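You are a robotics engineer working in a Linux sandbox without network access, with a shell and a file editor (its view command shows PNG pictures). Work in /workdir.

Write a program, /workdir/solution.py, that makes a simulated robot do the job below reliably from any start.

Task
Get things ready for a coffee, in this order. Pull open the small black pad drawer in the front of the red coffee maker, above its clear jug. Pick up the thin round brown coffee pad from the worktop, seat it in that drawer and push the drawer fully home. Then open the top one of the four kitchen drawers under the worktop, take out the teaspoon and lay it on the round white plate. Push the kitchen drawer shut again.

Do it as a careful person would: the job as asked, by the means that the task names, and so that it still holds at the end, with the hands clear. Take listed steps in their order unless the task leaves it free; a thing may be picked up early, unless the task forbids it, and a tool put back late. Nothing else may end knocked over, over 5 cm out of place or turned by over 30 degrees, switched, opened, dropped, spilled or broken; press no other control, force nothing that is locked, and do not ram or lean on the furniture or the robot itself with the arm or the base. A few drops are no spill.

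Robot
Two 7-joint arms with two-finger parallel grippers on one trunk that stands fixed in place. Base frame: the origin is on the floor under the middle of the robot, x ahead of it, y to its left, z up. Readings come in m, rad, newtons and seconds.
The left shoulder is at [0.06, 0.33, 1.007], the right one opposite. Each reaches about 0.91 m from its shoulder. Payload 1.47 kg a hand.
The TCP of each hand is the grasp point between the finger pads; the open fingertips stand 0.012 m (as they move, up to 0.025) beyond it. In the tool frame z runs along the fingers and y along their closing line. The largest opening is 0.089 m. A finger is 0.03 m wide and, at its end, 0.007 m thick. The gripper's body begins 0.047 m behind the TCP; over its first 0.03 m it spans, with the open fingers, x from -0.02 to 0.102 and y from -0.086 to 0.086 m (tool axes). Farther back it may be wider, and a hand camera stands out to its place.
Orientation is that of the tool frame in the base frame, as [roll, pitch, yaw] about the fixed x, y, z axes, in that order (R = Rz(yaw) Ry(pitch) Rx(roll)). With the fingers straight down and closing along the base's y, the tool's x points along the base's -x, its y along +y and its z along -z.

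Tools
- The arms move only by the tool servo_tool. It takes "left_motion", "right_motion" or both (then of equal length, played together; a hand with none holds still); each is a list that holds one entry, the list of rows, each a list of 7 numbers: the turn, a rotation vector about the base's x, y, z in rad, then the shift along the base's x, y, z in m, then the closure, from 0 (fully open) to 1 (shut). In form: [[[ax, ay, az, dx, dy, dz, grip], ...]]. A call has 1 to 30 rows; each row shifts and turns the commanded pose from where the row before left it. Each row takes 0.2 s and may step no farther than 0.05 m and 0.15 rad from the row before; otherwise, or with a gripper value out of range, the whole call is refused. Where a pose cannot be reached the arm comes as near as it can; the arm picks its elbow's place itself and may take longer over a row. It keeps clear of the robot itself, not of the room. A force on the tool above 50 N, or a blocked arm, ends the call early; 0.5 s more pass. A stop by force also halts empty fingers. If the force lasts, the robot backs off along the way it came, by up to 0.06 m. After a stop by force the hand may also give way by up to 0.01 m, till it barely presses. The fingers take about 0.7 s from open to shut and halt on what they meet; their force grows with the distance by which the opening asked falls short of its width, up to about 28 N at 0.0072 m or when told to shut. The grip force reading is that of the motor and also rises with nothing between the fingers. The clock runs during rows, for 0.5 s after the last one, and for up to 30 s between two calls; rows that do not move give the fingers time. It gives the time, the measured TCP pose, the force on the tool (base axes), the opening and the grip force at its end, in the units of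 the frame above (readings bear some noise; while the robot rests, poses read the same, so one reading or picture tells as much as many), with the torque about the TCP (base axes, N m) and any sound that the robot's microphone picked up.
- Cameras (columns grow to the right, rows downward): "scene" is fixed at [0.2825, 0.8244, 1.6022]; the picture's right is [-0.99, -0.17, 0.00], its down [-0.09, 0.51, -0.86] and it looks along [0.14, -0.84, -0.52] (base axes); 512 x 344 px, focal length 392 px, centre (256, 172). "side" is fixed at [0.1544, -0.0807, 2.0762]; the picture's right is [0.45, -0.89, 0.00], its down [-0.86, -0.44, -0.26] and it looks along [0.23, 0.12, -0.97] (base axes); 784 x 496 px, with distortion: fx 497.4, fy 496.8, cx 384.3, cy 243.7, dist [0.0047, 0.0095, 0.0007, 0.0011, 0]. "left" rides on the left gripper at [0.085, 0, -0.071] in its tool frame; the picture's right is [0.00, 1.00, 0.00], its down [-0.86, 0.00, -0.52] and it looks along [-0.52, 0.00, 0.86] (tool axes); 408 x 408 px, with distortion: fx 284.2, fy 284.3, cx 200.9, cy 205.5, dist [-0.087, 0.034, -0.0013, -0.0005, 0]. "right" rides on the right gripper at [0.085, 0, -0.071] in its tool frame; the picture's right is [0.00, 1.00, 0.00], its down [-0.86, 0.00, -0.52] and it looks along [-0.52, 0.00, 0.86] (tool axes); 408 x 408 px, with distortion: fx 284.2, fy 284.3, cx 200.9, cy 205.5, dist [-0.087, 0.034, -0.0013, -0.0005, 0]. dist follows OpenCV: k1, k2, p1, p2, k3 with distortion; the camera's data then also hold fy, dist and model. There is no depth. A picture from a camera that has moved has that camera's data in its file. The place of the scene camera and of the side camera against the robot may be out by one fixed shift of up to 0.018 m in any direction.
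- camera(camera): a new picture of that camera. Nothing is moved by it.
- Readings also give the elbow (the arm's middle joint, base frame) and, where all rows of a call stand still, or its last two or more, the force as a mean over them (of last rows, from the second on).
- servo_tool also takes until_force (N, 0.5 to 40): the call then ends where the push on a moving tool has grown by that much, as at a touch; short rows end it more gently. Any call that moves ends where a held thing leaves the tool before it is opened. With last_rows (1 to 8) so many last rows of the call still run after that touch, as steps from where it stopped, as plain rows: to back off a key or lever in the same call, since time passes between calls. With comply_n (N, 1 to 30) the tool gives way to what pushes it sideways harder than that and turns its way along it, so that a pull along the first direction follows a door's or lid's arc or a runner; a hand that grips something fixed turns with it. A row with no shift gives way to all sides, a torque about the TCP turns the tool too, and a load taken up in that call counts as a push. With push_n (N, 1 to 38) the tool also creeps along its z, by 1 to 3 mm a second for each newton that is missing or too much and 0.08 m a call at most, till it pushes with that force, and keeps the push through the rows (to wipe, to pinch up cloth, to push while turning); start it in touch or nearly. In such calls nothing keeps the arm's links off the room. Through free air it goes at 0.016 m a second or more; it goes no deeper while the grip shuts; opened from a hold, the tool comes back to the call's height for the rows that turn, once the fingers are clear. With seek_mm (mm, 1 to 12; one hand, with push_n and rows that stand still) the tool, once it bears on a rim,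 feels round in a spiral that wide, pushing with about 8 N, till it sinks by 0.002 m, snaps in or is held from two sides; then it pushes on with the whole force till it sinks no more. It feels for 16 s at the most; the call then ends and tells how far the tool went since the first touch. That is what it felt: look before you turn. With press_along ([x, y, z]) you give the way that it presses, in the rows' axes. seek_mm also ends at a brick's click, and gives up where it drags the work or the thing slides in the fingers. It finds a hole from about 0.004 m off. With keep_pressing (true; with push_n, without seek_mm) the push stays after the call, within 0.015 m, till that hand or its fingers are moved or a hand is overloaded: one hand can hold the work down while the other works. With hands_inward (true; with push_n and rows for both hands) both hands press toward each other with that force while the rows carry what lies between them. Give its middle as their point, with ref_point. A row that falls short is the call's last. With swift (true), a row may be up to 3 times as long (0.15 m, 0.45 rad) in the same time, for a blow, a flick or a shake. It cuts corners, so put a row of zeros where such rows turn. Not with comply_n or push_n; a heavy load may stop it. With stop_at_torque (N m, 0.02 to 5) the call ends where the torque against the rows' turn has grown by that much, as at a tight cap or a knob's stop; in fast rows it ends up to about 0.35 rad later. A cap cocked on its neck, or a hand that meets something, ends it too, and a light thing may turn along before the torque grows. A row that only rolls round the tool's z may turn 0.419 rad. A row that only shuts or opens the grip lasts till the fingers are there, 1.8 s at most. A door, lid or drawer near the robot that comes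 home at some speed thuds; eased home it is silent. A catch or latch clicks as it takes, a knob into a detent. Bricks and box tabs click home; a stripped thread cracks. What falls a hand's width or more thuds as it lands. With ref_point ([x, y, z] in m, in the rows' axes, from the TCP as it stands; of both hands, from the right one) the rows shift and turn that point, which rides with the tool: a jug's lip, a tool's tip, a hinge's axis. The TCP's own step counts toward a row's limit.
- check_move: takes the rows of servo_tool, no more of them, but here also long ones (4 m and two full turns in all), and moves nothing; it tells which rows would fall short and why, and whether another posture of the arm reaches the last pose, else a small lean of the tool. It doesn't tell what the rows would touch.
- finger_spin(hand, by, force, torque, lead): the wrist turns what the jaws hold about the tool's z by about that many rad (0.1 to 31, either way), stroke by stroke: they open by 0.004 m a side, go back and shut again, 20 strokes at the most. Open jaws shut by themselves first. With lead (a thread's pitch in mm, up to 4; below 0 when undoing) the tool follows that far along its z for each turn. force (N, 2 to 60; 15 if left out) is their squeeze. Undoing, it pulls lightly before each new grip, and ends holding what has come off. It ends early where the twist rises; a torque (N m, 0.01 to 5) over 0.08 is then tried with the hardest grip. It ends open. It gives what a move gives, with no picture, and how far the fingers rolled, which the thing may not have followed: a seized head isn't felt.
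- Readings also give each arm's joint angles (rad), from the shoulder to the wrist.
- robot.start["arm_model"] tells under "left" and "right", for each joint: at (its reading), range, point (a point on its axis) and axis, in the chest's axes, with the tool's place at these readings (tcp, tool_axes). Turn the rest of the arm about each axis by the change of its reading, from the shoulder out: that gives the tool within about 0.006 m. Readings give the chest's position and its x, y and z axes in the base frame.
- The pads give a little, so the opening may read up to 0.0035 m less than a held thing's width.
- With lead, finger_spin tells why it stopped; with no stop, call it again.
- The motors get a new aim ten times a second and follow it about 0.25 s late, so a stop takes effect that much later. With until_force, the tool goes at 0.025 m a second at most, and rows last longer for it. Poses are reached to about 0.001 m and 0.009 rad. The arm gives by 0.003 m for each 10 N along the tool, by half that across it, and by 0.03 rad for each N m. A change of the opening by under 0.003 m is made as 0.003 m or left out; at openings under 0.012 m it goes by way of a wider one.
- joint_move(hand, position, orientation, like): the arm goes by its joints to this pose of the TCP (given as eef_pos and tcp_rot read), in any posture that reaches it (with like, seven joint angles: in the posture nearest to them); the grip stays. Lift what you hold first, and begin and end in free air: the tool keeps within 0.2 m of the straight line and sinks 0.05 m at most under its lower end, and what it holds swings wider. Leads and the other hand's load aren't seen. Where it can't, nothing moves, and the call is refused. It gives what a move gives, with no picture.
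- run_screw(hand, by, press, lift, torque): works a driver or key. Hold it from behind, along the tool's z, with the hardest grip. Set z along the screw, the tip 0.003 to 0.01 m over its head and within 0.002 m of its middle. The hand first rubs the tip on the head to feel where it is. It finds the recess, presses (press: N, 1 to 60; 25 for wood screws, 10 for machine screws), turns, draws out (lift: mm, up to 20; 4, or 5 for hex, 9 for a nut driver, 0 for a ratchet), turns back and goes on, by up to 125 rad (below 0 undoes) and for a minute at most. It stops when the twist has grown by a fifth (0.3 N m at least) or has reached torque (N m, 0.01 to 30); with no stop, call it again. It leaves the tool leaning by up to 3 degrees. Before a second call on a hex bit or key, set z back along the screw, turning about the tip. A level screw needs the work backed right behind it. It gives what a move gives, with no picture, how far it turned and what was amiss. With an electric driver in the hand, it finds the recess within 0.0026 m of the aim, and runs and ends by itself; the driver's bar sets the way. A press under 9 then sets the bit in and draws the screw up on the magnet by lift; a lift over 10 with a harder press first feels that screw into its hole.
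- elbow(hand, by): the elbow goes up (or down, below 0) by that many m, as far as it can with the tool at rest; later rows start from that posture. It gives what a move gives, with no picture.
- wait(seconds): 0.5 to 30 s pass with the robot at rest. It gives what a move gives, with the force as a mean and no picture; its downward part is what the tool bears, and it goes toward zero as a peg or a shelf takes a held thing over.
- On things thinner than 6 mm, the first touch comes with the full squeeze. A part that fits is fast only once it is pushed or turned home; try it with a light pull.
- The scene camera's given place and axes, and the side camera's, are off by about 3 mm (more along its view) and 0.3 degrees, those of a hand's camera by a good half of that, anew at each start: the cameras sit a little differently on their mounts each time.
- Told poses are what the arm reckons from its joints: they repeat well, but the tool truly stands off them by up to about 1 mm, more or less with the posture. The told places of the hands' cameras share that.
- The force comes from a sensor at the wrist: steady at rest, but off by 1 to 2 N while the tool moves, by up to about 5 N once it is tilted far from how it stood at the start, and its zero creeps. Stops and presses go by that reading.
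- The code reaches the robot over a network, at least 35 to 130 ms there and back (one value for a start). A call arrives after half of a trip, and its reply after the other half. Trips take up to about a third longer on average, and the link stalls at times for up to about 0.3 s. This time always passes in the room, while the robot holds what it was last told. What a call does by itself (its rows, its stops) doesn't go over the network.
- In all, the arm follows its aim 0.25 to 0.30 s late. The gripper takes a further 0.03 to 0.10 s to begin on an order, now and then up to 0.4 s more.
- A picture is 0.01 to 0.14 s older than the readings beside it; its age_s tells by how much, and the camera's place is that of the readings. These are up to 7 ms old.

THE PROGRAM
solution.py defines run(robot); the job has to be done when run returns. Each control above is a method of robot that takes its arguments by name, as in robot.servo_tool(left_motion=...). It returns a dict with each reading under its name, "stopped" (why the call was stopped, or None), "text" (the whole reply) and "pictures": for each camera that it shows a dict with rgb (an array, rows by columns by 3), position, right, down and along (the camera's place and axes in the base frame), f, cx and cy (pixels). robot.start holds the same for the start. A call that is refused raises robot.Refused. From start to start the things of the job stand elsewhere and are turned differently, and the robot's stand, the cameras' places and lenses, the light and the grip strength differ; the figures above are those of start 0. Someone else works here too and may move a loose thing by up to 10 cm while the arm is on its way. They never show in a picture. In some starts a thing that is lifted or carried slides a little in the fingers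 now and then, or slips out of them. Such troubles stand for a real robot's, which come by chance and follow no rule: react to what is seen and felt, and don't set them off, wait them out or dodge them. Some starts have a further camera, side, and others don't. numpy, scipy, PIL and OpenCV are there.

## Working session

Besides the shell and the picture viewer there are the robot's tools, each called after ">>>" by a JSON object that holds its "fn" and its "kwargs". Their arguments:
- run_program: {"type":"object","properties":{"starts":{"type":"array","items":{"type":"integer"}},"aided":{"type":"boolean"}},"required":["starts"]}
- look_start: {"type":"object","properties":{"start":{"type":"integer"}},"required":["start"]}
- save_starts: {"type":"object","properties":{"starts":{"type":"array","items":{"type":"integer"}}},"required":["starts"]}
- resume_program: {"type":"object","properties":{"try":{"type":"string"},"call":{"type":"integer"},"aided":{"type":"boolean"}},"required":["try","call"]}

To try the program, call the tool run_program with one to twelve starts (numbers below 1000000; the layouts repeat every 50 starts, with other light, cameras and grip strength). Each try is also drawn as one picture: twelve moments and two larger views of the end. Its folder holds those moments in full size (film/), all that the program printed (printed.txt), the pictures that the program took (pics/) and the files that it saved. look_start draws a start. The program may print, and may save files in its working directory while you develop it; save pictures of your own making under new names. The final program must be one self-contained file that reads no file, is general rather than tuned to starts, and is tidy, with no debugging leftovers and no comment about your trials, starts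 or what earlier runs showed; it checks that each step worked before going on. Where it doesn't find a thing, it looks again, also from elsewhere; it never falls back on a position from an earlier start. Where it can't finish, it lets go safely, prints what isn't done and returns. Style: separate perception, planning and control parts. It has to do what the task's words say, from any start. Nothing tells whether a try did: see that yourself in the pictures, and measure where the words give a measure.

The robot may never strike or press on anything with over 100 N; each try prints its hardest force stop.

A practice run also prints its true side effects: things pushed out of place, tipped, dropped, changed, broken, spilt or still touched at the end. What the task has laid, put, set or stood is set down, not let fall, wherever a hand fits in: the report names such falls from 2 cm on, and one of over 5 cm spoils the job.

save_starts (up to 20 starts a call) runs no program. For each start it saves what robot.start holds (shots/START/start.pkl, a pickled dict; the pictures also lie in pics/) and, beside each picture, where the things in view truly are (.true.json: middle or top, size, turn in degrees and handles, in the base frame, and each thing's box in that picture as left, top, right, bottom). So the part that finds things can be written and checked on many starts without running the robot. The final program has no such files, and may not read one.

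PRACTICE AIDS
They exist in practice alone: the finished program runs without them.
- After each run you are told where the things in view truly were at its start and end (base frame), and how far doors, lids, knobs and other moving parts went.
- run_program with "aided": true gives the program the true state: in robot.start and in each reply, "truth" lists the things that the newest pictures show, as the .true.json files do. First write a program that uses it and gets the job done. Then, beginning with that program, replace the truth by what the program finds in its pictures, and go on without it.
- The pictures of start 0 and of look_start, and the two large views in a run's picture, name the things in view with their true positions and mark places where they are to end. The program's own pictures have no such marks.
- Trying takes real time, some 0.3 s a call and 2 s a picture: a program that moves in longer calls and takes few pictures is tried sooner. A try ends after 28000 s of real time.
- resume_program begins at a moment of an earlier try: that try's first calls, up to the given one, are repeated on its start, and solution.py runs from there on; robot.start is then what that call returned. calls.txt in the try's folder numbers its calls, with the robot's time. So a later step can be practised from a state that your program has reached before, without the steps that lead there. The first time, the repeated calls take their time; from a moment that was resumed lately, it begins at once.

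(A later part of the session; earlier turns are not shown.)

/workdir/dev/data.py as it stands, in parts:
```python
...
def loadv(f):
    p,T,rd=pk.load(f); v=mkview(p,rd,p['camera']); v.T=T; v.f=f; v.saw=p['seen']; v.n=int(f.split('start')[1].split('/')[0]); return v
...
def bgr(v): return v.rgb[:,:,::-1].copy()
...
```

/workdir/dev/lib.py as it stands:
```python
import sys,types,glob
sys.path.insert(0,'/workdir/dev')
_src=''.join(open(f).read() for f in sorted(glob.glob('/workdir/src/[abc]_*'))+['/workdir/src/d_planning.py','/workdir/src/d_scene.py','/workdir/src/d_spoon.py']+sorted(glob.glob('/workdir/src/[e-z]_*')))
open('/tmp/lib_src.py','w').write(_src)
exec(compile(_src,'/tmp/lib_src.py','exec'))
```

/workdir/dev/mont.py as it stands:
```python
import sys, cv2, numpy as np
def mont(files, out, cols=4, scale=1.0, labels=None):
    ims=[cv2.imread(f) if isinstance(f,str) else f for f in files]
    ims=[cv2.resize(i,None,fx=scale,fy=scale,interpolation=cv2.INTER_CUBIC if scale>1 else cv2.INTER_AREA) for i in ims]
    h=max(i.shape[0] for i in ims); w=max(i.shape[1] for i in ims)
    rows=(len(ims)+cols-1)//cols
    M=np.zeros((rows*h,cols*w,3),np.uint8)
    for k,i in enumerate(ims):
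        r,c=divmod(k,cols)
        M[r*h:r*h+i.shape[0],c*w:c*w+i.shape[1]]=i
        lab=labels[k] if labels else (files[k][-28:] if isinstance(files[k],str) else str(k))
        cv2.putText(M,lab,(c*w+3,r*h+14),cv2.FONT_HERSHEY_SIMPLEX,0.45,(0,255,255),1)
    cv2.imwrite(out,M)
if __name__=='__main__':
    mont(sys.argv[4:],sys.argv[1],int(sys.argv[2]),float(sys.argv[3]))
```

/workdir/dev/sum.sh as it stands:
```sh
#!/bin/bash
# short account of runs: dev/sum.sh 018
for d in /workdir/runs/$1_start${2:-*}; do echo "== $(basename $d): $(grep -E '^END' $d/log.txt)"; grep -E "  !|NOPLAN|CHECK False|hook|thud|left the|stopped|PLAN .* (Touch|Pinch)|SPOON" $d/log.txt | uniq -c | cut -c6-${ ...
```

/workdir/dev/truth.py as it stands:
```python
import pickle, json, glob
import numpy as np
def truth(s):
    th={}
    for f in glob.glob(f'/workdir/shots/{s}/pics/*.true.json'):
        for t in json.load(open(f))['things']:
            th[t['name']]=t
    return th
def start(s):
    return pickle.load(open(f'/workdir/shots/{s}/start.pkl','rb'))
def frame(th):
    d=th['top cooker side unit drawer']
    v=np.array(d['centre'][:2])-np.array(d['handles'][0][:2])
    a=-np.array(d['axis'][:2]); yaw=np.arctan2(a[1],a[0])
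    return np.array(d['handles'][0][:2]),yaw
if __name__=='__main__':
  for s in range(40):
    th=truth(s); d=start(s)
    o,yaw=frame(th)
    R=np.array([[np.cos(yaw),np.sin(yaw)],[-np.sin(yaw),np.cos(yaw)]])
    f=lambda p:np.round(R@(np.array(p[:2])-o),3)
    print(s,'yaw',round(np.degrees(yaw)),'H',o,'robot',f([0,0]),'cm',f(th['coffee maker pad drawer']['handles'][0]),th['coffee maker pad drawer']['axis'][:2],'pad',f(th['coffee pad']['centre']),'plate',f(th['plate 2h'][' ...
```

>>> {"fn": "run_program", "kwargs": {"starts": [1,3,4,23,25,26,27,28,29,32,35], "aided": true}}

```text
start 1: the program ran to its end; ended at 398 s after 279 calls; force stops 0; side effects: none; picture: runs/019_start1/film.png
truly, at the start (base frame, m): coffee maker pad drawer middle [0.54, -0.54, 1.09], slid to -0.0 (shut 0.0, open 0.115); coffee pad middle [0.542, -0.353, 0.915], turned -14.0 degrees; top cooker side unit drawer middle [0.649, -0.376, 0.778], slid to 0.0 (shut 0.0, open 0.475); plate 2h top [0.337, -0.476, 0.915], turned -132.0 degrees; egg boiler switch middle [0.166, -0.818, 0.943], turned to -10.0 degrees (shut -10.0, open 10.0); egg boiler lid middle [0.234, -0.898, 1.023], turned -135.0 degrees; plate middle [0.337, -0.476, 0.921], turned -132.0 degrees; coffee maker switch middle [0.414, -0.612, 0.943], turned to -10.0 degrees (shut -10.0, open 10.0); coffee maker tank middle [0.493, -0.688, 1.01], turned -135.0 degrees; egg boiler middle [0.218, -0.882, 0.945], turned -135.0 degrees
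truly, at the end (base frame, m): coffee maker pad drawer middle [0.539, -0.54, 1.09], slid to 0.0 (shut 0.0, open 0.115); coffee pad middle [0.543, -0.548, 1.089], turned 10.0 degrees; top cooker side unit drawer middle [0.649, -0.376, 0.778], slid to 0.0 (shut 0.0, open 0.475); teaspoon middle [0.608, -0.416, 0.767], turned -65.0 degrees; plate 2h top [0.337, -0.476, 0.915], turned -132.0 degrees; egg boiler switch middle [0.166, -0.818, 0.943], turned to -10.0 degrees (shut -10.0, open 10.0); egg boiler lid middle [0.234, -0.898, 1.023], turned -135.0 degrees; coffee maker switch middle [0.414, -0.613, 0.943], turned to -10.0 degrees (shut -10.0, open 10.0); plate middle [0.337, -0.476, 0.921], turned -132.0 degrees; coffee maker tank middle [0.493, -0.688, 1.01], turned -135.0 degrees; egg boiler middle [0.218, -0.882, 0.945], turned -135.0 degrees
truly, parts that move: coffee maker pad drawer slides from 0 (shut) to 115 (open) mm: -0 at the start, -0 to 110.8 on the way, 0 at the end; top cooker side unit drawer slides from 0 (shut) to 475 (open) mm: 0 at the start, 0 to 173.3 on the way, 0 at the end; egg boiler switch turns from -10 (shut) to 10 (open) degrees: -10 at the start, -10 to -10 on the way, -10 at the end; coffee maker switch turns from -10 (shut) to 10 (open) degrees: -10 at the start, -10 to -10 on the way, -10 at the end; coffee maker socket switch turns from -10 (shut) to 10 (open) degrees: 10 at the start, 10 to 10 on the way, 10 at the end; toaster browning dial turns from 0 (shut) to 250 (open) degrees: 100 at the start, 100 to 100 on the way, 100 at the end; toaster lever slides from 0 (shut) to 76 (open) mm: -0 at the start, -0 to -0 on the way, -0 at the end; toaster cancel button slides from 0 (shut) to 2 (open) mm: -0 at the start, -0 to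 -0 on the way, -0 at the end
Trying to lay the teaspoon on the plate: no hand has room to get at the teaspoon.
Trying to lay the teaspoon on the plate: no hand has room to get at the teaspoon.
Trying to lay the teaspoon on the plate: no hand has room to get at the teaspoon.
Trying to lay the teaspoon on the plate: no hand has room to get at the teaspoon.
Trying to lay the teaspoon on the plate: no hand has room to get at the teaspoon.
Trying to lay the teaspoon on the plate: no hand has room to get at the teaspoon.
Trying to lay the teaspoon on the plate: no hand has room to get at the teaspoon.
Trying to lay the teaspoon on the plate: no hand has room to get at the teaspoon.
Trying to lay the teaspoon on the plate: no hand has room to get at the teaspoon.
Trying to lay the teaspoon on the plate: no hand has room to get at the teaspoon.
undone ['lay the teaspoon on the plate']

start 3: the program ran to its end; ended at 579 s after 391 calls; force stops 0; side effects: none; picture: runs/019_start3/film.png
truly, at the start (base frame, m): coffee maker pad drawer middle [0.858, 0.151, 1.09], slid to -0.0 (shut 0.0, open 0.115); coffee pad middle [0.651, 0.102, 0.915], turned -124.0 degrees; coffee basket top [0.866, 0.159, 1.083], turned -45.0 degrees; top cooker side unit drawer middle [0.694, 0.26, 0.778], slid to 0.0 (shut 0.0, open 0.475); plate 2h top [0.8, -0.084, 0.915], turned 45.0 degrees
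truly, at the end (base frame, m): coffee maker pad drawer middle [0.859, 0.151, 1.09], slid to 0.0 (shut 0.0, open 0.115); coffee pad middle [0.867, 0.158, 1.089], turned -125.0 degrees; coffee basket top [0.868, 0.159, 1.083], turned -45.0 degrees; top cooker side unit drawer middle [0.694, 0.26, 0.778], slid to 0.0 (shut 0.0, open 0.475); plate 2h top [0.81, -0.079, 0.915], turned 44.0 degrees; kettle lid middle [0.321, 0.767, 1.125], turned to -0.0 degrees (shut 0.0, open 82.0); mug middle [0.061, 0.716, 0.956], turned -15.0 degrees; kettle middle [0.302, 0.787, 1.024], turned 135.0 degrees; kettle base middle [0.324, 0.765, 0.921], turned 135.0 degrees
truly, parts that move: coffee maker pad drawer slides from 0 (shut) to 115 (open) mm: -0 at the start, -0 to 110.8 on the way, 0 at the end; top cooker side unit drawer slides from 0 (shut) to 475 (open) mm: 0 at the start, 0 to 239.8 on the way, 0 at the end; coffee maker switch turns from -10 (shut) to 10 (open) degrees: -10 at the start, -10 to -10 on the way, -10 at the end; coffee maker socket switch turns from -10 (shut) to 10 (open) degrees: 10 at the start, 10 to 10 on the way, 10 at the end; toaster browning dial turns from 0 (shut) to 250 (open) degrees: 100 at the start, 100 to 100 on the way, 100 at the end; toaster cancel button slides from 0 (shut) to 2 (open) mm: -0 at the start, -0 to -0 on the way, -0 at the end; toaster lever slides from 0 (shut) to 76 (open) mm: -0 at the start, -0 to -0 on the way, -0 at the end; second cooker side unit drawer slides from 0 (shut) to 475 (open) mm: 0 at the start, 0 to 0 on the way, 0 at the end
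Trying to lay the teaspoon on the plate: no hand has room to get at the teaspoon.
Trying to lay the teaspoon on the plate: no hand has room to get at the teaspoon.
Trying to lay the teaspoon on the plate: no hand has room to get at the teaspoon.
Trying to lay the teaspoon on the plate: no hand has room to get at the teaspoon.
Trying to lay the teaspoon on the plate: no hand has room to get at the teaspoon.
Trying to lay the teaspoon on the plate: no hand has room to get at the teaspoon.
Trying to lay the teaspoon on the plate: no hand has room to get at the teaspoon.
Trying to lay the teaspoon on the plate: no hand has room to get at the teaspoon.
Trying to lay the teaspoon on the plate: no hand has room to get at the teaspoon.
Trying to lay the teaspoon on the plate: no hand has room to get at the teaspoon.
undone ['lay the teaspoon on the plate']

start 4: the program ran to its end; ended at 330 s after 257 calls; force stops 0; side effects: none; picture: runs/019_start4/film.png
truly, at the start (base frame, m): coffee maker pad drawer middle [0.54, -0.54, 1.09], slid to -0.0 (shut 0.0, open 0.115); coffee pad middle [0.518, -0.359, 0.915], turned -34.0 degrees; coffee basket top [0.548, -0.548, 1.083], turned -135.0 degrees; top cooker side unit drawer middle [0.649, -0.376, 0.778], slid to 0.0 (shut 0.0, open 0.475); plate 2h top [0.325, -0.487, 0.915], turned 52.0 degrees; egg boiler switch middle [0.165, -0.819, 0.943], turned to -10.0 degrees (shut -10.0, open 10.0); egg boiler lid middle [0.233, -0.898, 1.023], turned -135.0 degrees; plate middle [0.325, -0.487, 0.921], turned 52.0 degrees; coffee maker switch middle [0.414, -0.612, 0.943], turned to -10.0 degrees (shut -10.0, open 10.0); coffee maker tank middle [0.493, -0.688, 1.01], turned -135.0 degrees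; egg boiler middle [0.218, -0.882, 0.945], turned -135.0 degrees
truly, at the end (base frame, m): coffee maker pad drawer middle [0.54, -0.54, 1.09], slid to 0.0 (shut 0.0, open 0.115); coffee pad middle [0.546, -0.548, 1.089], turned -10.0 degrees; top cooker side unit drawer middle [0.649, -0.376, 0.778], slid to 0.0 (shut 0.0, open 0.475); plate 2h top [0.325, -0.487, 0.915], turned 52.0 degrees; egg boiler switch middle [0.165, -0.819, 0.943], turned to -10.0 degrees (shut -10.0, open 10.0); egg boiler lid middle [0.233, -0.898, 1.023], turned -135.0 degrees; plate middle [0.325, -0.487, 0.921], turned 52.0 degrees; coffee maker switch middle [0.414, -0.613, 0.943], turned to -10.0 degrees (shut -10.0, open 10.0); coffee maker tank middle [0.493, -0.689, 1.01], turned -135.0 degrees; egg boiler middle [0.218, -0.882, 0.945], turned -135.0 degrees
truly, parts that move: coffee maker pad drawer slides from 0 (shut) to 115 (open) mm: -0 at the start, -0 to 111.1 on the way, 0 at the end; top cooker side unit drawer slides from 0 (shut) to 475 (open) mm: 0 at the start, 0 to 175.6 on the way, 0 at the end; egg boiler switch turns from -10 (shut) to 10 (open) degrees: -10 at the start, -10 to -10 on the way, -10 at the end; coffee maker switch turns from -10 (shut) to 10 (open) degrees: -10 at the start, -10 to -10 on the way, -10 at the end; coffee maker socket switch turns from -10 (shut) to 10 (open) degrees: 10 at the start, 10 to 10 on the way, 10 at the end; toaster browning dial turns from 0 (shut) to 250 (open) degrees: 100 at the start, 100 to 100 on the way, 100 at the end; toaster lever slides from 0 (shut) to 76 (open) mm: -0 at the start, -0 to -0 on the way, -0 at the end; toaster cancel button slides from 0 (shut) to 2 (open) mm: -0 at the start, -0 to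 -0 on the way, -0 at the end
Trying to lay the teaspoon on the plate: no hand has room to get at the teaspoon.
Trying to lay the teaspoon on the plate: no hand has room to get at the teaspoon.
Trying to lay the teaspoon on the plate: no hand has room to get at the teaspoon.
Trying to lay the teaspoon on the plate: no hand has room to get at the teaspoon.
Trying to lay the teaspoon on the plate: no hand has room to get at the teaspoon.
Trying to lay the teaspoon on the plate: no hand has room to get at the teaspoon.
Trying to lay the teaspoon on the plate: no hand has room to get at the teaspoon.
Trying to lay the teaspoon on the plate: no hand has room to get at the teaspoon.
Trying to lay the teaspoon on the plate: no hand has room to get at the teaspoon.
Trying to lay the teaspoon on the plate: no hand has room to get at the teaspoon.
undone ['lay the teaspoon on the plate']

start 23: the program ran to its end; ended at 143 s after 120 calls; force stops 0; side effects: none; picture: runs/019_start23/film.png
truly, at the start (base frame, m): coffee maker pad drawer middle [0.914, 0.0, 1.09], slid to -0.0 (shut 0.0, open 0.115); coffee pad middle [0.782, 0.127, 0.915], turned -131.0 degrees; coffee basket top [0.925, 0.0, 1.083], turned -90.0 degrees; top cooker side unit drawer middle [0.875, 0.193, 0.778], slid to 0.0 (shut 0.0, open 0.475); plate 2h top [0.75, -0.17, 0.915], turned 0.0 degrees
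truly, at the end (base frame, m): coffee maker pad drawer middle [0.914, 0.0, 1.09], slid to 0.0 (shut 0.0, open 0.115); coffee pad middle [0.782, 0.127, 0.915], turned -131.0 degrees; top cooker side unit drawer middle [0.875, 0.193, 0.778], slid to 0.0 (shut 0.0, open 0.475); plate 2h top [0.75, -0.17, 0.915], turned 0.0 degrees
truly, parts that move: coffee maker pad drawer slides from 0 (shut) to 115 (open) mm: -0 at the start, -0 to 111.5 on the way, 0 at the end; top cooker side unit drawer slides from 0 (shut) to 475 (open) mm: 0 at the start, 0 to 0 on the way, 0 at the end; coffee maker switch turns from -10 (shut) to 10 (open) degrees: -10 at the start, -10 to -10 on the way, -10 at the end; coffee maker socket switch turns from -10 (shut) to 10 (open) degrees: 10 at the start, 10 to 10 on the way, 10 at the end; toaster browning dial turns from 0 (shut) to 250 (open) degrees: 100 at the start, 100 to 100 on the way, 100 at the end; toaster cancel button slides from 0 (shut) to 2 (open) mm: -0 at the start, -0 to -0 on the way, -0 at the end; toaster lever slides from 0 (shut) to 76 (open) mm: -0 at the start, -0 to -0 on the way, -0 at the end
Trying to seat the coffee pad in its drawer: no hand has room and reach for it.
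Trying to seat the coffee pad in its drawer: no hand has room and reach for it.
Trying to seat the coffee pad in its drawer: no hand has room and reach for it.
Trying to seat the coffee pad in its drawer: no hand has room and reach for it.
Trying to seat the coffee pad in its drawer: no hand has room and reach for it.
Trying to seat the coffee pad in its drawer: no hand has room and reach for it.
undone ['seat the coffee pad in its drawer', 'open the top kitchen drawer', 'lay the teaspoon on the plate', 'push the kitchen drawer shut']

start 25: the program ran to its end; ended at 323 s after 202 calls; force stops 0; side effects: none; picture: runs/019_start25/film.png
truly, at the start (base frame, m): coffee maker pad drawer middle [0.714, 0.0, 1.09], slid to -0.0 (shut 0.0, open 0.115); coffee pad middle [0.527, 0.114, 0.915], turned -143.0 degrees; coffee basket top [0.725, 0.0, 1.083], turned -90.0 degrees; top cooker side unit drawer middle [0.675, 0.193, 0.778], slid to 0.0 (shut 0.0, open 0.475); plate 2h top [0.506, -0.22, 0.915], turned 83.0 degrees; coffee pad dish middle [0.55, 0.25, 0.922], turned -90.0 degrees; plate middle [0.506, -0.22, 0.921], turned 83.0 degrees
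truly, at the end (base frame, m): coffee maker pad drawer middle [0.714, 0.0, 1.09], slid to 0.0 (shut 0.0, open 0.115); coffee pad middle [0.726, 0.001, 1.089], turned -142.0 degrees; coffee basket top [0.725, 0.0, 1.083], turned -90.0 degrees; top cooker side unit drawer middle [0.675, 0.193, 0.778], slid to 0.0 (shut 0.0, open 0.475); teaspoon middle [0.506, -0.22, 0.927], turned -125.0 degrees; plate 2h top [0.506, -0.22, 0.915], turned 83.0 degrees
truly, parts that move: coffee maker pad drawer slides from 0 (shut) to 115 (open) mm: -0 at the start, -0 to 109.8 on the way, 0 at the end; top cooker side unit drawer slides from 0 (shut) to 475 (open) mm: 0 at the start, 0 to 298.8 on the way, 0 at the end; coffee maker switch turns from -10 (shut) to 10 (open) degrees: -10 at the start, -10 to -10 on the way, -10 at the end; coffee maker socket switch turns from -10 (shut) to 10 (open) degrees: 10 at the start, 10 to 10 on the way, 10 at the end; toaster browning dial turns from 0 (shut) to 250 (open) degrees: 100 at the start, 100 to 100 on the way, 100 at the end; second cooker side unit drawer slides from 0 (shut) to 475 (open) mm: 0 at the start, 0 to 0 on the way, 0 at the end; toaster lever slides from 0 (shut) to 76 (open) mm: -0 at the start, -0 to -0 on the way, -0 at the end; third cooker side unit drawer slides from 0 (shut) to 475 (open) mm: 0 at the start, 0 to 0 on the way, 0 at the end
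undone []

start 26: the program ran to its end; ended at 318 s after 202 calls; force stops 0; side effects: none; picture: runs/019_start26/film.png
truly, at the start (base frame, m): coffee maker pad drawer middle [0.764, -0.1, 1.09], slid to -0.0 (shut 0.0, open 0.115); coffee pad middle [0.697, 0.04, 0.915], turned 103.0 degrees; coffee basket top [0.775, -0.1, 1.083], turned -90.0 degrees; top cooker side unit drawer middle [0.725, 0.093, 0.778], slid to 0.0 (shut 0.0, open 0.475); plate 2h top [0.6, -0.27, 0.915], turned 0.0 degrees
truly, at the end (base frame, m): coffee maker pad drawer middle [0.764, -0.1, 1.09], slid to 0.0 (shut 0.0, open 0.115); coffee pad middle [0.777, -0.098, 1.089], turned 105.0 degrees; coffee basket top [0.775, -0.1, 1.083], turned -90.0 degrees; top cooker side unit drawer middle [0.725, 0.093, 0.778], slid to -0.0 (shut 0.0, open 0.475); teaspoon middle [0.596, -0.265, 0.926], turned -29.0 degrees; plate 2h top [0.6, -0.27, 0.915], turned 0.0 degrees
truly, parts that move: coffee maker pad drawer slides from 0 (shut) to 115 (open) mm: -0 at the start, -0 to 110.8 on the way, 0 at the end; top cooker side unit drawer slides from 0 (shut) to 475 (open) mm: 0 at the start, 0 to 349.3 on the way, -0 at the end; coffee maker switch turns from -10 (shut) to 10 (open) degrees: -10 at the start, -10 to -10 on the way, -10 at the end; coffee maker socket switch turns from -10 (shut) to 10 (open) degrees: 10 at the start, 10 to 10 on the way, 10 at the end; toaster browning dial turns from 0 (shut) to 250 (open) degrees: 100 at the start, 100 to 100 on the way, 100 at the end; toaster lever slides from 0 (shut) to 76 (open) mm: -0 at the start, -0 to -0 on the way, -0 at the end; toaster cancel button slides from 0 (shut) to 2 (open) mm: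 -0 at the start, -0 to -0 on the way, -0 at the end; second cooker side unit drawer slides from 0 (shut) to 475 (open) mm: 0 at the start, 0 to 0 on the way, 0 at the end
undone []

start 27: the program ran to its end; ended at 386 s after 241 calls; force stops 0; side effects: none; picture: runs/019_start27/film.png
truly, at the start (base frame, m): coffee maker pad drawer middle [0.714, -0.05, 1.09], slid to -0.0 (shut 0.0, open 0.115); coffee pad middle [0.474, 0.069, 0.915], turned 70.0 degrees; coffee basket top [0.725, -0.05, 1.083], turned -90.0 degrees; top cooker side unit drawer middle [0.675, 0.143, 0.778], slid to 0.0 (shut 0.0, open 0.475); plate 2h top [0.526, -0.144, 0.915], turned -6.0 degrees; tongs middle [0.495, -0.675, 0.925], turned 95.0 degrees
truly, at the end (base frame, m): coffee maker pad drawer middle [0.713, -0.049, 1.09], slid to 0.0 (shut 0.0, open 0.115); coffee pad middle [0.724, -0.045, 1.089], turned 69.0 degrees; top cooker side unit drawer middle [0.675, 0.143, 0.778], slid to 0.0 (shut 0.0, open 0.475); teaspoon middle [0.528, -0.144, 0.926], turned 104.0 degrees; plate 2h top [0.526, -0.144, 0.915], turned -6.0 degrees
truly, parts that move: coffee maker pad drawer slides from 0 (shut) to 115 (open) mm: -0 at the start, -0 to 110.3 on the way, 0 at the end; top cooker side unit drawer slides from 0 (shut) to 475 (open) mm: 0 at the start, 0 to 298.1 on the way, 0 at the end; coffee maker switch turns from -10 (shut) to 10 (open) degrees: -10 at the start, -10 to -10 on the way, -10 at the end; coffee maker socket switch turns from -10 (shut) to 10 (open) degrees: 10 at the start, 10 to 10 on the way, 10 at the end; toaster browning dial turns from 0 (shut) to 250 (open) degrees: 100 at the start, 100 to 100 on the way, 100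 at the end; second cooker side unit drawer slides from 0 (shut) to 475 (open) mm: 0 at the start, 0 to 0 on the way, 0 at the end; toaster lever slides from 0 (shut) to 76 (open) mm: -0 at the start, -0 to -0 on the way, -0 at the end; third cooker side unit drawer slides from 0 (shut) to 475 (open) mm: 0 at the start, 0 to 0 on the way, 0 at the end
undone []

start 28: the program ran to its end; ended at 513 s after 354 calls; force stops 0; side effects: none; picture: runs/019_start28/film.png
truly, at the start (base frame, m): coffee maker pad drawer middle [0.714, 0.0, 1.09], slid to -0.0 (shut 0.0, open 0.115); coffee pad middle [0.463, 0.114, 0.915], turned 134.0 degrees; coffee basket top [0.725, 0.0, 1.083], turned -90.0 degrees; top cooker side unit drawer middle [0.675, 0.193, 0.778], slid to 0.0 (shut 0.0, open 0.475); plate 2h top [0.55, -0.17, 0.915], turned 0.0 degrees; coffee pad dish middle [0.55, 0.25, 0.922], turned -90.0 degrees; tongs middle [0.495, -0.625, 0.925], turned 95.0 degrees
truly, at the end (base frame, m): coffee maker pad drawer middle [0.713, 0.001, 1.09], slid to 0.0 (shut 0.0, open 0.115); coffee pad middle [0.725, 0.002, 1.089], turned 135.0 degrees; top cooker side unit drawer middle [0.675, 0.193, 0.778], slid to 0.0 (shut 0.0, open 0.475); teaspoon middle [0.52, -0.172, 0.929], turned -175.0 degrees; plate 2h top [0.549, -0.17, 0.915], turned 0.0 degrees
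truly, parts that move: coffee maker pad drawer slides from 0 (shut) to 115 (open) mm: -0 at the start, -0 to 111.6 on the way, 0 at the end; top cooker side unit drawer slides from 0 (shut) to 475 (open) mm: 0 at the start, 0 to 301.1 on the way, 0 at the end; coffee maker switch turns from -10 (shut) to 10 (open) degrees: -10 at the start, -10 to -10 on the way, -10 at the end; toaster browning dial turns from 0 (shut) to 250 (open) degrees: 100 at the start, 100 to 100 on the way, 100 at the end; coffee maker socket switch turns from -10 (shut) to 10 (open) degrees: 10 at the start, 10 to 10 on the way, 10 at the end; second cooker side unit drawer slides from 0 (shut) to 475 (open) mm: 0 at the start, 0 to 0 on the way, 0 at the end; egg boiler switch turns from -10 (shut) to 10 (open) degrees: -10 at the start, -10 to -10 on the way, -10 at the end; third cooker side unit drawer slides from 0 (shut) to 475 (open) mm: 0 at the start, 0 to 0 on the way, 0 at the end
Trying to lay the teaspoon on the plate: no hand has room to get at the teaspoon.
Trying to lay the teaspoon on the plate: no hand has room to get at the teaspoon.
Trying to lay the teaspoon on the plate: the teaspoon is nowhere to be seen.
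Trying to lay the teaspoon on the plate: the teaspoon is nowhere to be seen.
undone []

start 29: the program ran to its end; ended at 290 s after 194 calls; force stops 0; side effects: none; picture: runs/019_start29/film.png
truly, at the start (base frame, m): coffee maker pad drawer middle [0.714, -0.1, 1.09], slid to -0.0 (shut 0.0, open 0.115); coffee pad middle [0.489, 0.014, 0.915], turned -63.0 degrees; coffee basket top [0.725, -0.1, 1.083], turned -90.0 degrees; top cooker side unit drawer middle [0.675, 0.093, 0.778], slid to 0.0 (shut 0.0, open 0.475); plate 2h top [0.508, -0.325, 0.915], turned 89.0 degrees
truly, at the end (base frame, m): coffee maker pad drawer middle [0.714, -0.099, 1.09], slid to 0.0 (shut 0.0, open 0.115); coffee pad middle [0.725, -0.096, 1.089], turned -64.0 degrees; coffee basket top [0.725, -0.099, 1.083], turned -90.0 degrees; top cooker side unit drawer middle [0.675, 0.093, 0.778], slid to 0.0 (shut 0.0, open 0.475); teaspoon middle [0.506, -0.325, 0.926], turned 135.0 degrees; plate 2h top [0.508, -0.325, 0.915], turned 89.0 degrees
truly, parts that move: coffee maker pad drawer slides from 0 (shut) to 115 (open) mm: -0 at the start, -0 to 110.9 on the way, 0 at the end; top cooker side unit drawer slides from 0 (shut) to 475 (open) mm: 0 at the start, 0 to 296.5 on the way, 0 at the end; coffee maker switch turns from -10 (shut) to 10 (open) degrees: -10 at the start, -10 to -10 on the way, -10 at the end; coffee maker socket switch turns from -10 (shut) to 10 (open) degrees: 10 at the start, 10 to 10 on the way, 10 at the end; toaster browning dial turns from 0 (shut) to 250 (open) degrees: 100 at the start, 100 to 100 on the way, 100 at the end; second cooker side unit drawer slides from 0 (shut) to 475 (open) mm: 0 at the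 start, 0 to 0 on the way, 0 at the end; toaster cancel button slides from 0 (shut) to 2 (open) mm: -0 at the start, -0 to -0 on the way, -0 at the end; toaster lever slides from 0 (shut) to 76 (open) mm: -0 at the start, -0 to -0 on the way, -0 at the end
undone []

start 32: the program ran to its end; ended at 332 s after 266 calls; force stops 0; side effects: none; picture: runs/019_start32/film.png
truly, at the start (base frame, m): coffee maker pad drawer middle [0.505, -0.575, 1.09], slid to -0.0 (shut 0.0, open 0.115); coffee pad middle [0.482, -0.36, 0.915], turned -49.0 degrees; top cooker side unit drawer middle [0.614, -0.411, 0.778], slid to 0.0 (shut 0.0, open 0.475); plate 2h top [0.269, -0.58, 0.915], turned -45.0 degrees; plate middle [0.269, -0.58, 0.921], turned -45.0 degrees; coffee maker switch middle [0.379, -0.647, 0.943], turned to -10.0 degrees (shut -10.0, open 10.0); egg boiler lid middle [0.198, -0.933, 1.023], turned -135.0 degrees; egg boiler switch middle [0.13, -0.854, 0.943], turned to -10.0 degrees (shut -10.0, open 10.0); coffee maker tank middle [0.458, -0.723, 1.01], turned -135.0 degrees
truly, at the end (base frame, m): coffee maker pad drawer middle [0.505, -0.575, 1.09], slid to 0.0 (shut 0.0, open 0.115); coffee pad middle [0.515, -0.585, 1.089], turned -48.0 degrees; top cooker side unit drawer middle [0.614, -0.411, 0.778], slid to 0.0 (shut 0.0, open 0.475); plate 2h top [0.269, -0.58, 0.915], turned -45.0 degrees; plate middle [0.269, -0.58, 0.921], turned -45.0 degrees; coffee maker switch middle [0.379, -0.648, 0.943], turned to -10.0 degrees (shut -10.0, open 10.0); egg boiler switch middle [0.13, -0.854, 0.943], turned to -10.0 degrees (shut -10.0, open 10.0); egg boiler lid middle [0.198, -0.933, 1.023], turned -135.0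 degrees; coffee maker tank middle [0.458, -0.723, 1.01], turned -135.0 degrees; coffee jug middle [0.498, -0.568, 0.992], turned -135.0 degrees
truly, parts that move: coffee maker pad drawer slides from 0 (shut) to 115 (open) mm: -0 at the start, -0 to 110.9 on the way, 0 at the end; top cooker side unit drawer slides from 0 (shut) to 475 (open) mm: 0 at the start, 0 to 125.6 on the way, 0 at the end; coffee maker switch turns from -10 (shut) to 10 (open) degrees: -10 at the start, -10 to -10 on the way, -10 at the end; egg boiler switch turns from -10 (shut) to 10 (open) degrees: -10 at the start, -10 to -10 on the way, -10 at the end; coffee maker socket switch turns from -10 (shut) to 10 (open) degrees: 10 at the start, 10 to 10 on the way, 10 at the end; toaster browning dial turns from 0 (shut) to 250 (open) degrees: 100 at the start, 100 to 100 on the way, 100 at the end; toaster lever slides from 0 (shut) to 76 (open) mm: -0 at the start, -0 to -0 on the way, -0 at the end; toaster cancel button slides from 0 (shut) to 2 (open) mm: -0 at the start, -0 to -0 on the way, -0 at the end
Trying to lay the teaspoon on the plate: no hand gets to where its camera has to look from.
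Trying to lay the teaspoon on the plate: no hand gets to where its camera has to look from.
Trying to lay the teaspoon on the plate: no hand gets to where its camera has to look from.
Trying to lay the teaspoon on the plate: no hand gets to where its camera has to look from.
Trying to lay the teaspoon on the plate: no hand gets to where its camera has to look from.
Trying to lay the teaspoon on the plate: no hand gets to where its camera has to look from.
Trying to lay the teaspoon on the plate: no hand gets to where its camera has to look from.
Trying to lay the teaspoon on the plate: no hand gets to where its camera has to look from.
Trying to lay the teaspoon on the plate: no hand gets to where its camera has to look from.
Trying to lay the teaspoon on the plate: no hand gets to where its camera has to look from.
undone ['lay the teaspoon on the plate']

start 35: the program ran to its end; ended at 480 s after 346 calls; force stops 0; side effects: none; picture: runs/019_start35/film.png
truly, at the start (base frame, m): coffee maker pad drawer middle [0.505, -0.504, 1.09], slid to -0.0 (shut 0.0, open 0.115); coffee pad middle [0.451, -0.291, 0.915], turned -68.0 degrees; top cooker side unit drawer middle [0.614, -0.341, 0.778], slid to 0.0 (shut 0.0, open 0.475); plate 2h top [0.292, -0.435, 0.915], turned 30.0 degrees; plate middle [0.292, -0.435, 0.921], turned 30.0 degrees; coffee jug middle [0.498, -0.497, 0.992], turned -135.0 degrees; coffee maker switch middle [0.379, -0.577, 0.943], turned to -10.0 degrees (shut -10.0, open 10.0); coffee maker middle [0.493, -0.574, 1.035], turned -135.0 degrees; coffee maker tank middle [0.458, -0.652, 1.01], turned -135.0 degrees
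truly, at the end (base frame, m): coffee maker pad drawer middle [0.505, -0.505, 1.09], slid to 0.0 (shut 0.0, open 0.115); coffee pad middle [0.508, -0.509, 1.089], turned -40.0 degrees; top cooker side unit drawer middle [0.614, -0.341, 0.778], slid to 0.0 (shut 0.0, open 0.475); teaspoon middle [0.635, -0.169, 0.767], turned 96.0 degrees; plate 2h top [0.292, -0.435, 0.915], turned 30.0 degrees; egg boiler lid middle [0.198, -0.863, 1.023], turned -135.0 degrees; egg boiler switch middle [0.13, -0.783, 0.943], turned to -10.0 degrees (shut -10.0, open 10.0); coffee maker switch middle [0.379, -0.578, 0.943], turned to -10.0 degrees (shut -10.0, open 10.0); coffee maker tank middle [0.458, -0.654, 1.01], turned -135.0 degrees; plate middle [0.292, -0.435, 0.921], turned 30.0 degrees; egg boiler middle [0.183, -0.847, 0.945], turned -135.0 degrees
truly, parts that move: coffee maker pad drawer slides from 0 (shut) to 115 (open) mm: -0 at the start, -0 to 112.3 on the way, 0 at the end; top cooker side unit drawer slides from 0 (shut) to 475 (open) mm: 0 at the start, 0 to 127.9 on the way, 0 at the end; coffee maker switch turns from -10 (shut) to 10 (open) degrees: -10 at the start, -10 to -10 on the way, -10 at the end; coffee maker socket switch turns from -10 (shut) to 10 (open) degrees: 10 at the start, 10 to 10 on the way, 10 at the end; toaster browning dial turns from 0 (shut) to 250 (open) degrees: 100 at the start, 100 to 100 on the way, 100 at the end; toaster cancel button slides from 0 (shut) to 2 (open) mm: -0 at the start, -0 to -0 on the way, -0 at the end; toaster lever slides from 0 (shut) to 76 (open) mm: -0 at the start, -0 to -0 on the way, -0 at the end; second cooker side unit drawer slides from 0 (shut) to 475 (open) mm: 0 at the start, 0 to 0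 on the way, 0 at the end
Trying to seat the coffee pad in its drawer: the coffee pad is nowhere to be seen.
Trying to lay the teaspoon on the plate: no hand has room to get at the teaspoon.
Trying to lay the teaspoon on the plate: no hand has room to get at the teaspoon.
Trying to lay the teaspoon on the plate: no hand has room to get at the teaspoon.
Trying to lay the teaspoon on the plate: no hand has room to get at the teaspoon.
Trying to lay the teaspoon on the plate: no hand has room to get at the teaspoon.
Trying to lay the teaspoon on the plate: no hand has room to get at the teaspoon.
Trying to lay the teaspoon on the plate: no hand has room to get at the teaspoon.
Trying to lay the teaspoon on the plate: no hand has room to get at the teaspoon.
Trying to lay the teaspoon on the plate: no hand has room to get at the teaspoon.
Trying to lay the teaspoon on the plate: no hand has room to get at the teaspoon.
undone ['lay the teaspoon on the plate']
```

```bash
cd /workdir; sed -i 's/| cut -c1-${W:-130};/| uniq -c | cut -c6-${W:-135};/; s/| tail -8 | cut/| uniq -c | tail -8 | cut/' dev/sum.sh; dev/sum.sh 019 | grep -v "CHECK False" | awk '!s[$0]++ || /^==/'
```

```text
== 019_start1: END ['lay the teaspoon on the plate'] cpu 56
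 1      slide r t 97.3 p [483, -484, 1105] F [-1.4, 0.7, -0.3] w 0.04 FELT heard: thud
 1   SPOON err ([-1, -2, -9], 1) spoon [74, -56, -28] yaw -20 tilt 0 out 173
 1   SPOON err ([0, 1, -9], 1) spoon [74, -56, -28] yaw -20 tilt 0 out 173
 1   SPOON err ([1, 1, -9], 1) spoon [74, -56, -28] yaw -20 tilt 0 out 173
 1   SPOON err ([1, 1, -9], 2) spoon [74, -56, -28] yaw -20 tilt 0 out 173
 1   SPOON err ([0, 1, -9], 2) spoon [74, -56, -28] yaw -20 tilt 0 out 173
 1   SPOON err ([0, 3, -9], 4) spoon [74, -56, -28] yaw -20 tilt 0 out 173
     10 Trying to lay the teaspoon on the plate: no hand has room to get at the teaspoon.
== 019_start23: END ['seat the coffee pad in its drawer', 'open the top kitchen drawer', 'lay the teaspoon on the plate', 'push the kitchen drawer shut'] cpu 23
 1   NOPLAN begin 224
      6 Trying to seat the coffee pad in its drawer: no hand has room and reach for it.
== 019_start25: END [] cpu 34
 1   SPOON err ([2, 0, -7], 0) spoon [-98, 112, -30] yaw -126 tilt 5 out 301
 1   PLAN right Pinch [-0.012, -0.262, 0.0, 0.0, 0.0] cpu 23
== 019_start26: END [] cpu 25
 1   SPOON err ([4, -2, -6], 0) spoon [-46, 40, -31] yaw -10 tilt 0 out 350
 1   PLAN right Pinch [-0.012, 0.262, 0.0, 0.0, 0.0] cpu 20
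== 019_start27: END [] cpu 34
 1   SPOON err ([2, -1, -7], 0) spoon [-27, 94, -30] yaw 107 tilt 0 out 300
 1   PLAN left Touch [-0.054, 0.785, 1.571] cpu 23
 1   SPOON err ([1, -1, -7], 2) spoon [-94, -85, -30] yaw 104 tilt 13 out 300
 1   PLAN left Pinch [-0.012, 0.0, 0.0, 0.0, 0.0] cpu 29
== 019_start28: END [] cpu 55
 1   SPOON err ([1, -2, -5], 1) spoon [-55, 42, -32] yaw -161 tilt 0 out 300
 1   PLAN right Pinch [-0.012, -0.524, 0.0, 3.142, 0.0] cpu 23
 1   SPOON err ([-124, -25, -14], 92) spoon [105, -355, 128] yaw -178 tilt 5 out 300
 1   SPOON err ([-30, -5, -14], -9) spoon [105, -355, 128] yaw -178 tilt 5 out 300
 1   PLAN right Pinch [-0.012, -0.262, 0.0, 0.0, 0.0] cpu 29
 1   SPOON err ([-136, -32, -16], 90) spoon [93, -366, 130] yaw -175 tilt 21 out 300
 1   SPOON err None spoon [93, -366, 130] yaw -175 tilt 21 out 300
      2 Trying to lay the teaspoon on the plate: no hand has room to get at the teaspoon.
      2 Trying to lay the teaspoon on the plate: the teaspoon is nowhere to be seen.
== 019_start29: END [] cpu 26
 1   SPOON err ([0, 2, -8], -2) spoon [-159, 59, -29] yaw 77 tilt 5 out 297
 1   PLAN right Pinch [0.005, -0.524, 0.0, 3.142, 0.0] cpu 23
== 019_start3: END ['lay the teaspoon on the plate'] cpu 70
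 1      slide r t 99.9 p [804, 97, 1105] F [-0.3, 0.7, 0.2] w 0.04 FELT heard: thud
 1   SPOON err ([8, 4, -9], 2) spoon [76, -144, -28] yaw -109 tilt 5 out 243
 1   SPOON err None spoon [76, -144, -28] yaw -109 tilt 5 out 243
 1   SPOON err ([7, 5, -9], 4) spoon [76, -144, -28] yaw -109 tilt 5 out 243
 1   SPOON err ([1, 1, -9], 5) spoon [76, -144, -28] yaw -109 tilt 5 out 243
 1   SPOON err ([-2, 4, -9], -167) spoon [76, -144, -28] yaw -109 tilt 5 out 243
 1   SPOON err ([2, -2, -9], 2) spoon [76, -144, -28] yaw -109 tilt 5 out 243
 1   SPOON err ([2, 0, -9], 1) spoon [76, -144, -28] yaw -109 tilt 5 out 243
 1   SPOON err ([2, 0, -9], 0) spoon [76, -144, -28] yaw -109 tilt 5 out 243
 1   SPOON err ([-3, 1, -9], 3) spoon [76, -144, -28] yaw -109 tilt 5 out 243
 1   SPOON err ([0, 0, -9], 4) spoon [76, -144, -28] yaw -109 tilt 5 out 243
 1   SPOON err ([1, -3, -9], 11) spoon [76, -144, -28] yaw -109 tilt 5 out 243
== 019_start32: END ['lay the teaspoon on the plate'] cpu 35
 1      slide r t 103.9 p [449, -521, 1103] F [-1.1, 2.6, -0.4] w 0.04 FELT heard: thud
 1   NOPLAN view 24
     10 Trying to lay the teaspoon on the plate: no hand gets to where its camera has to look from.
== 019_start35: END ['lay the teaspoon on the plate'] cpu 52
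 1   ! pad the coffee pad is nowhere to be seen
 1      slide l t 175.0 p [452, -452, 1097] F [-0.6, 0.2, -0.3] w 0.04 FELT heard: thud
 1   SPOON err ([-1, 0, -8], 1) spoon [13, 137, -29] yaw 141 tilt 0 out 129
 1   SPOON err ([1, 0, -8], 1) spoon [13, 137, -29] yaw 141 tilt 0 out 129
 1   SPOON err ([3, 1, -8], 0) spoon [13, 137, -29] yaw 141 tilt 0 out 129
 1   SPOON err ([0, 0, -8], 0) spoon [13, 137, -29] yaw 141 tilt 0 out 129
 1   SPOON err ([1, 1, -8], 0) spoon [13, 137, -29] yaw 141 tilt 0 out 129
 1   SPOON err ([1, 1, -8], -1) spoon [13, 137, -29] yaw 141 tilt 0 out 129
      1 Trying to seat the coffee pad in its drawer: the coffee pad is nowhere to be seen.
== 019_start4: END ['lay the teaspoon on the plate'] cpu 56
 1   SPOON err ([0, 0, -7], -1) spoon [-34, -29, -30] yaw 110 tilt 0 out 176
 9   NOPLAN lay_spoon 0
 1   SPOON err None spoon [-34, -29, -30] yaw 110 tilt 0 out 176
 1   SPOON err ([1, 0, -7], 0) spoon [-34, -29, -30] yaw 110 tilt 0 out 176
10   NOPLAN lay_spoon 0
 1   SPOON err ([1, 0, -7], -1) spoon [-34, -29, -30] yaw 110 tilt 0 out 176
 1   SPOON err ([1, -1, -7], -1) spoon [-34, -29, -30] yaw 110 tilt 0 out 176
 1   SPOON err ([4, -2, -7], -4) spoon [-34, -29, -30] yaw 110 tilt 0 out 176
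15   NOPLAN lay_spoon 0
 7   NOPLAN lay_spoon 0
 1   SPOON err ([6, -1, -7], -3) spoon [-34, -29, -30] yaw 110 tilt 0 out 176
12   NOPLAN lay_spoon 0
 1   SPOON err ([5, -1, -7], -3) spoon [-34, -29, -30] yaw 110 tilt 0 out 176
13   NOPLAN lay_spoon 0
 1   SPOON err ([2, 0, -7], -1) spoon [-34, -29, -30] yaw 110 tilt 0 out 176
 1   SPOON err ([0, 0, -7], 0) spoon [-34, -29, -30] yaw 110 tilt 0 out 176
```

```bash
cd /workdir && ls runs/019_start35/film runs/019_start1/film | head -30 | tr '\n' ' '; ls runs/019_start35/*.pkl | xargs -n1 basename | tr '\n' ' ' | cut -c1-900; python3 - <<'E'
import sys; sys.path.insert(0,'/workdir/dev')
from data import *
fs=[sorted(glob.glob(f'/workdir/runs/019_start{n}/film/*.png'))[8] for n in (35,1,3)]
ims=[cv2.resize(cv2.imread(f),(520,350)) for f in fs]
ims+=[bgr(loadv(sorted(glob.glob(f'/workdir/runs/019_start{n}/*spoonindrawer.pkl'))[0])) for n in (35,1,3)]
mont(ims,'/workdir/view/m1.png',3,0.9)
E
```

```text
runs/019_start1/film: 00_0s.png 01_26s.png 02_42s.png 03_68s.png 04_94s.png 05_119s.png 06_142s.png 07_179s.png 08_223s.png 09_281s.png 10_331s.png 11_398s.png  runs/019_start35/film: 00_0s.png 01_29s.png 02_51s.png 03_78s.png 04_100s.png 05_120s.png 06_153s.png 07_196s.png 08_249s.png 09_311s.png 10_387s.png 11_480s.png 01_worktop.pkl 02_worktop.pkl 03_worktop.pkl 04_worktop.pkl 05_maker.pkl 06_maker.pkl 07_basket.pkl 08_pad.pkl 09_padahead.pkl 10_basket.pkl 11_pad.pkl 12_pad.pkl 13_pad.pkl 14_pad.pkl 15_pad.pkl 16_surveys.pkl 17_surveys.pkl 18_surveys.pkl 19_surveys.pkl 20_surveys.pkl 21_surveys.pkl 22_surveys.pkl 23_surveys.pkl 24_surveys.pkl 25_basket.pkl 26_maker.pkl 27_maker.pkl 28_handleviews.pkl 29_handleviews.pkl 30_plate.pkl 31_spoonindrawer.pkl 32_spoonindrawer.pkl 33_spoonnear.pkl 34_plate.pkl 35_spoonnear.pkl 36_plate.pkl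 37_spoonnear.pkl 38_plate.pkl 39_spoonnear.pkl 40_plate.pkl 41_spoonnear.pkl 42_plate.pkl 43_spoonnear.pkl 44_plate.pkl 45_spoonnear.pkl 46_plate.pkl 47_spoonnear.pkl 48_plate.pkl 49_spoonnear.pkl 50_plate.pkl 51_spoonnear.pkl 52_handleviews.pkl 53_handleviews.pkl 
```

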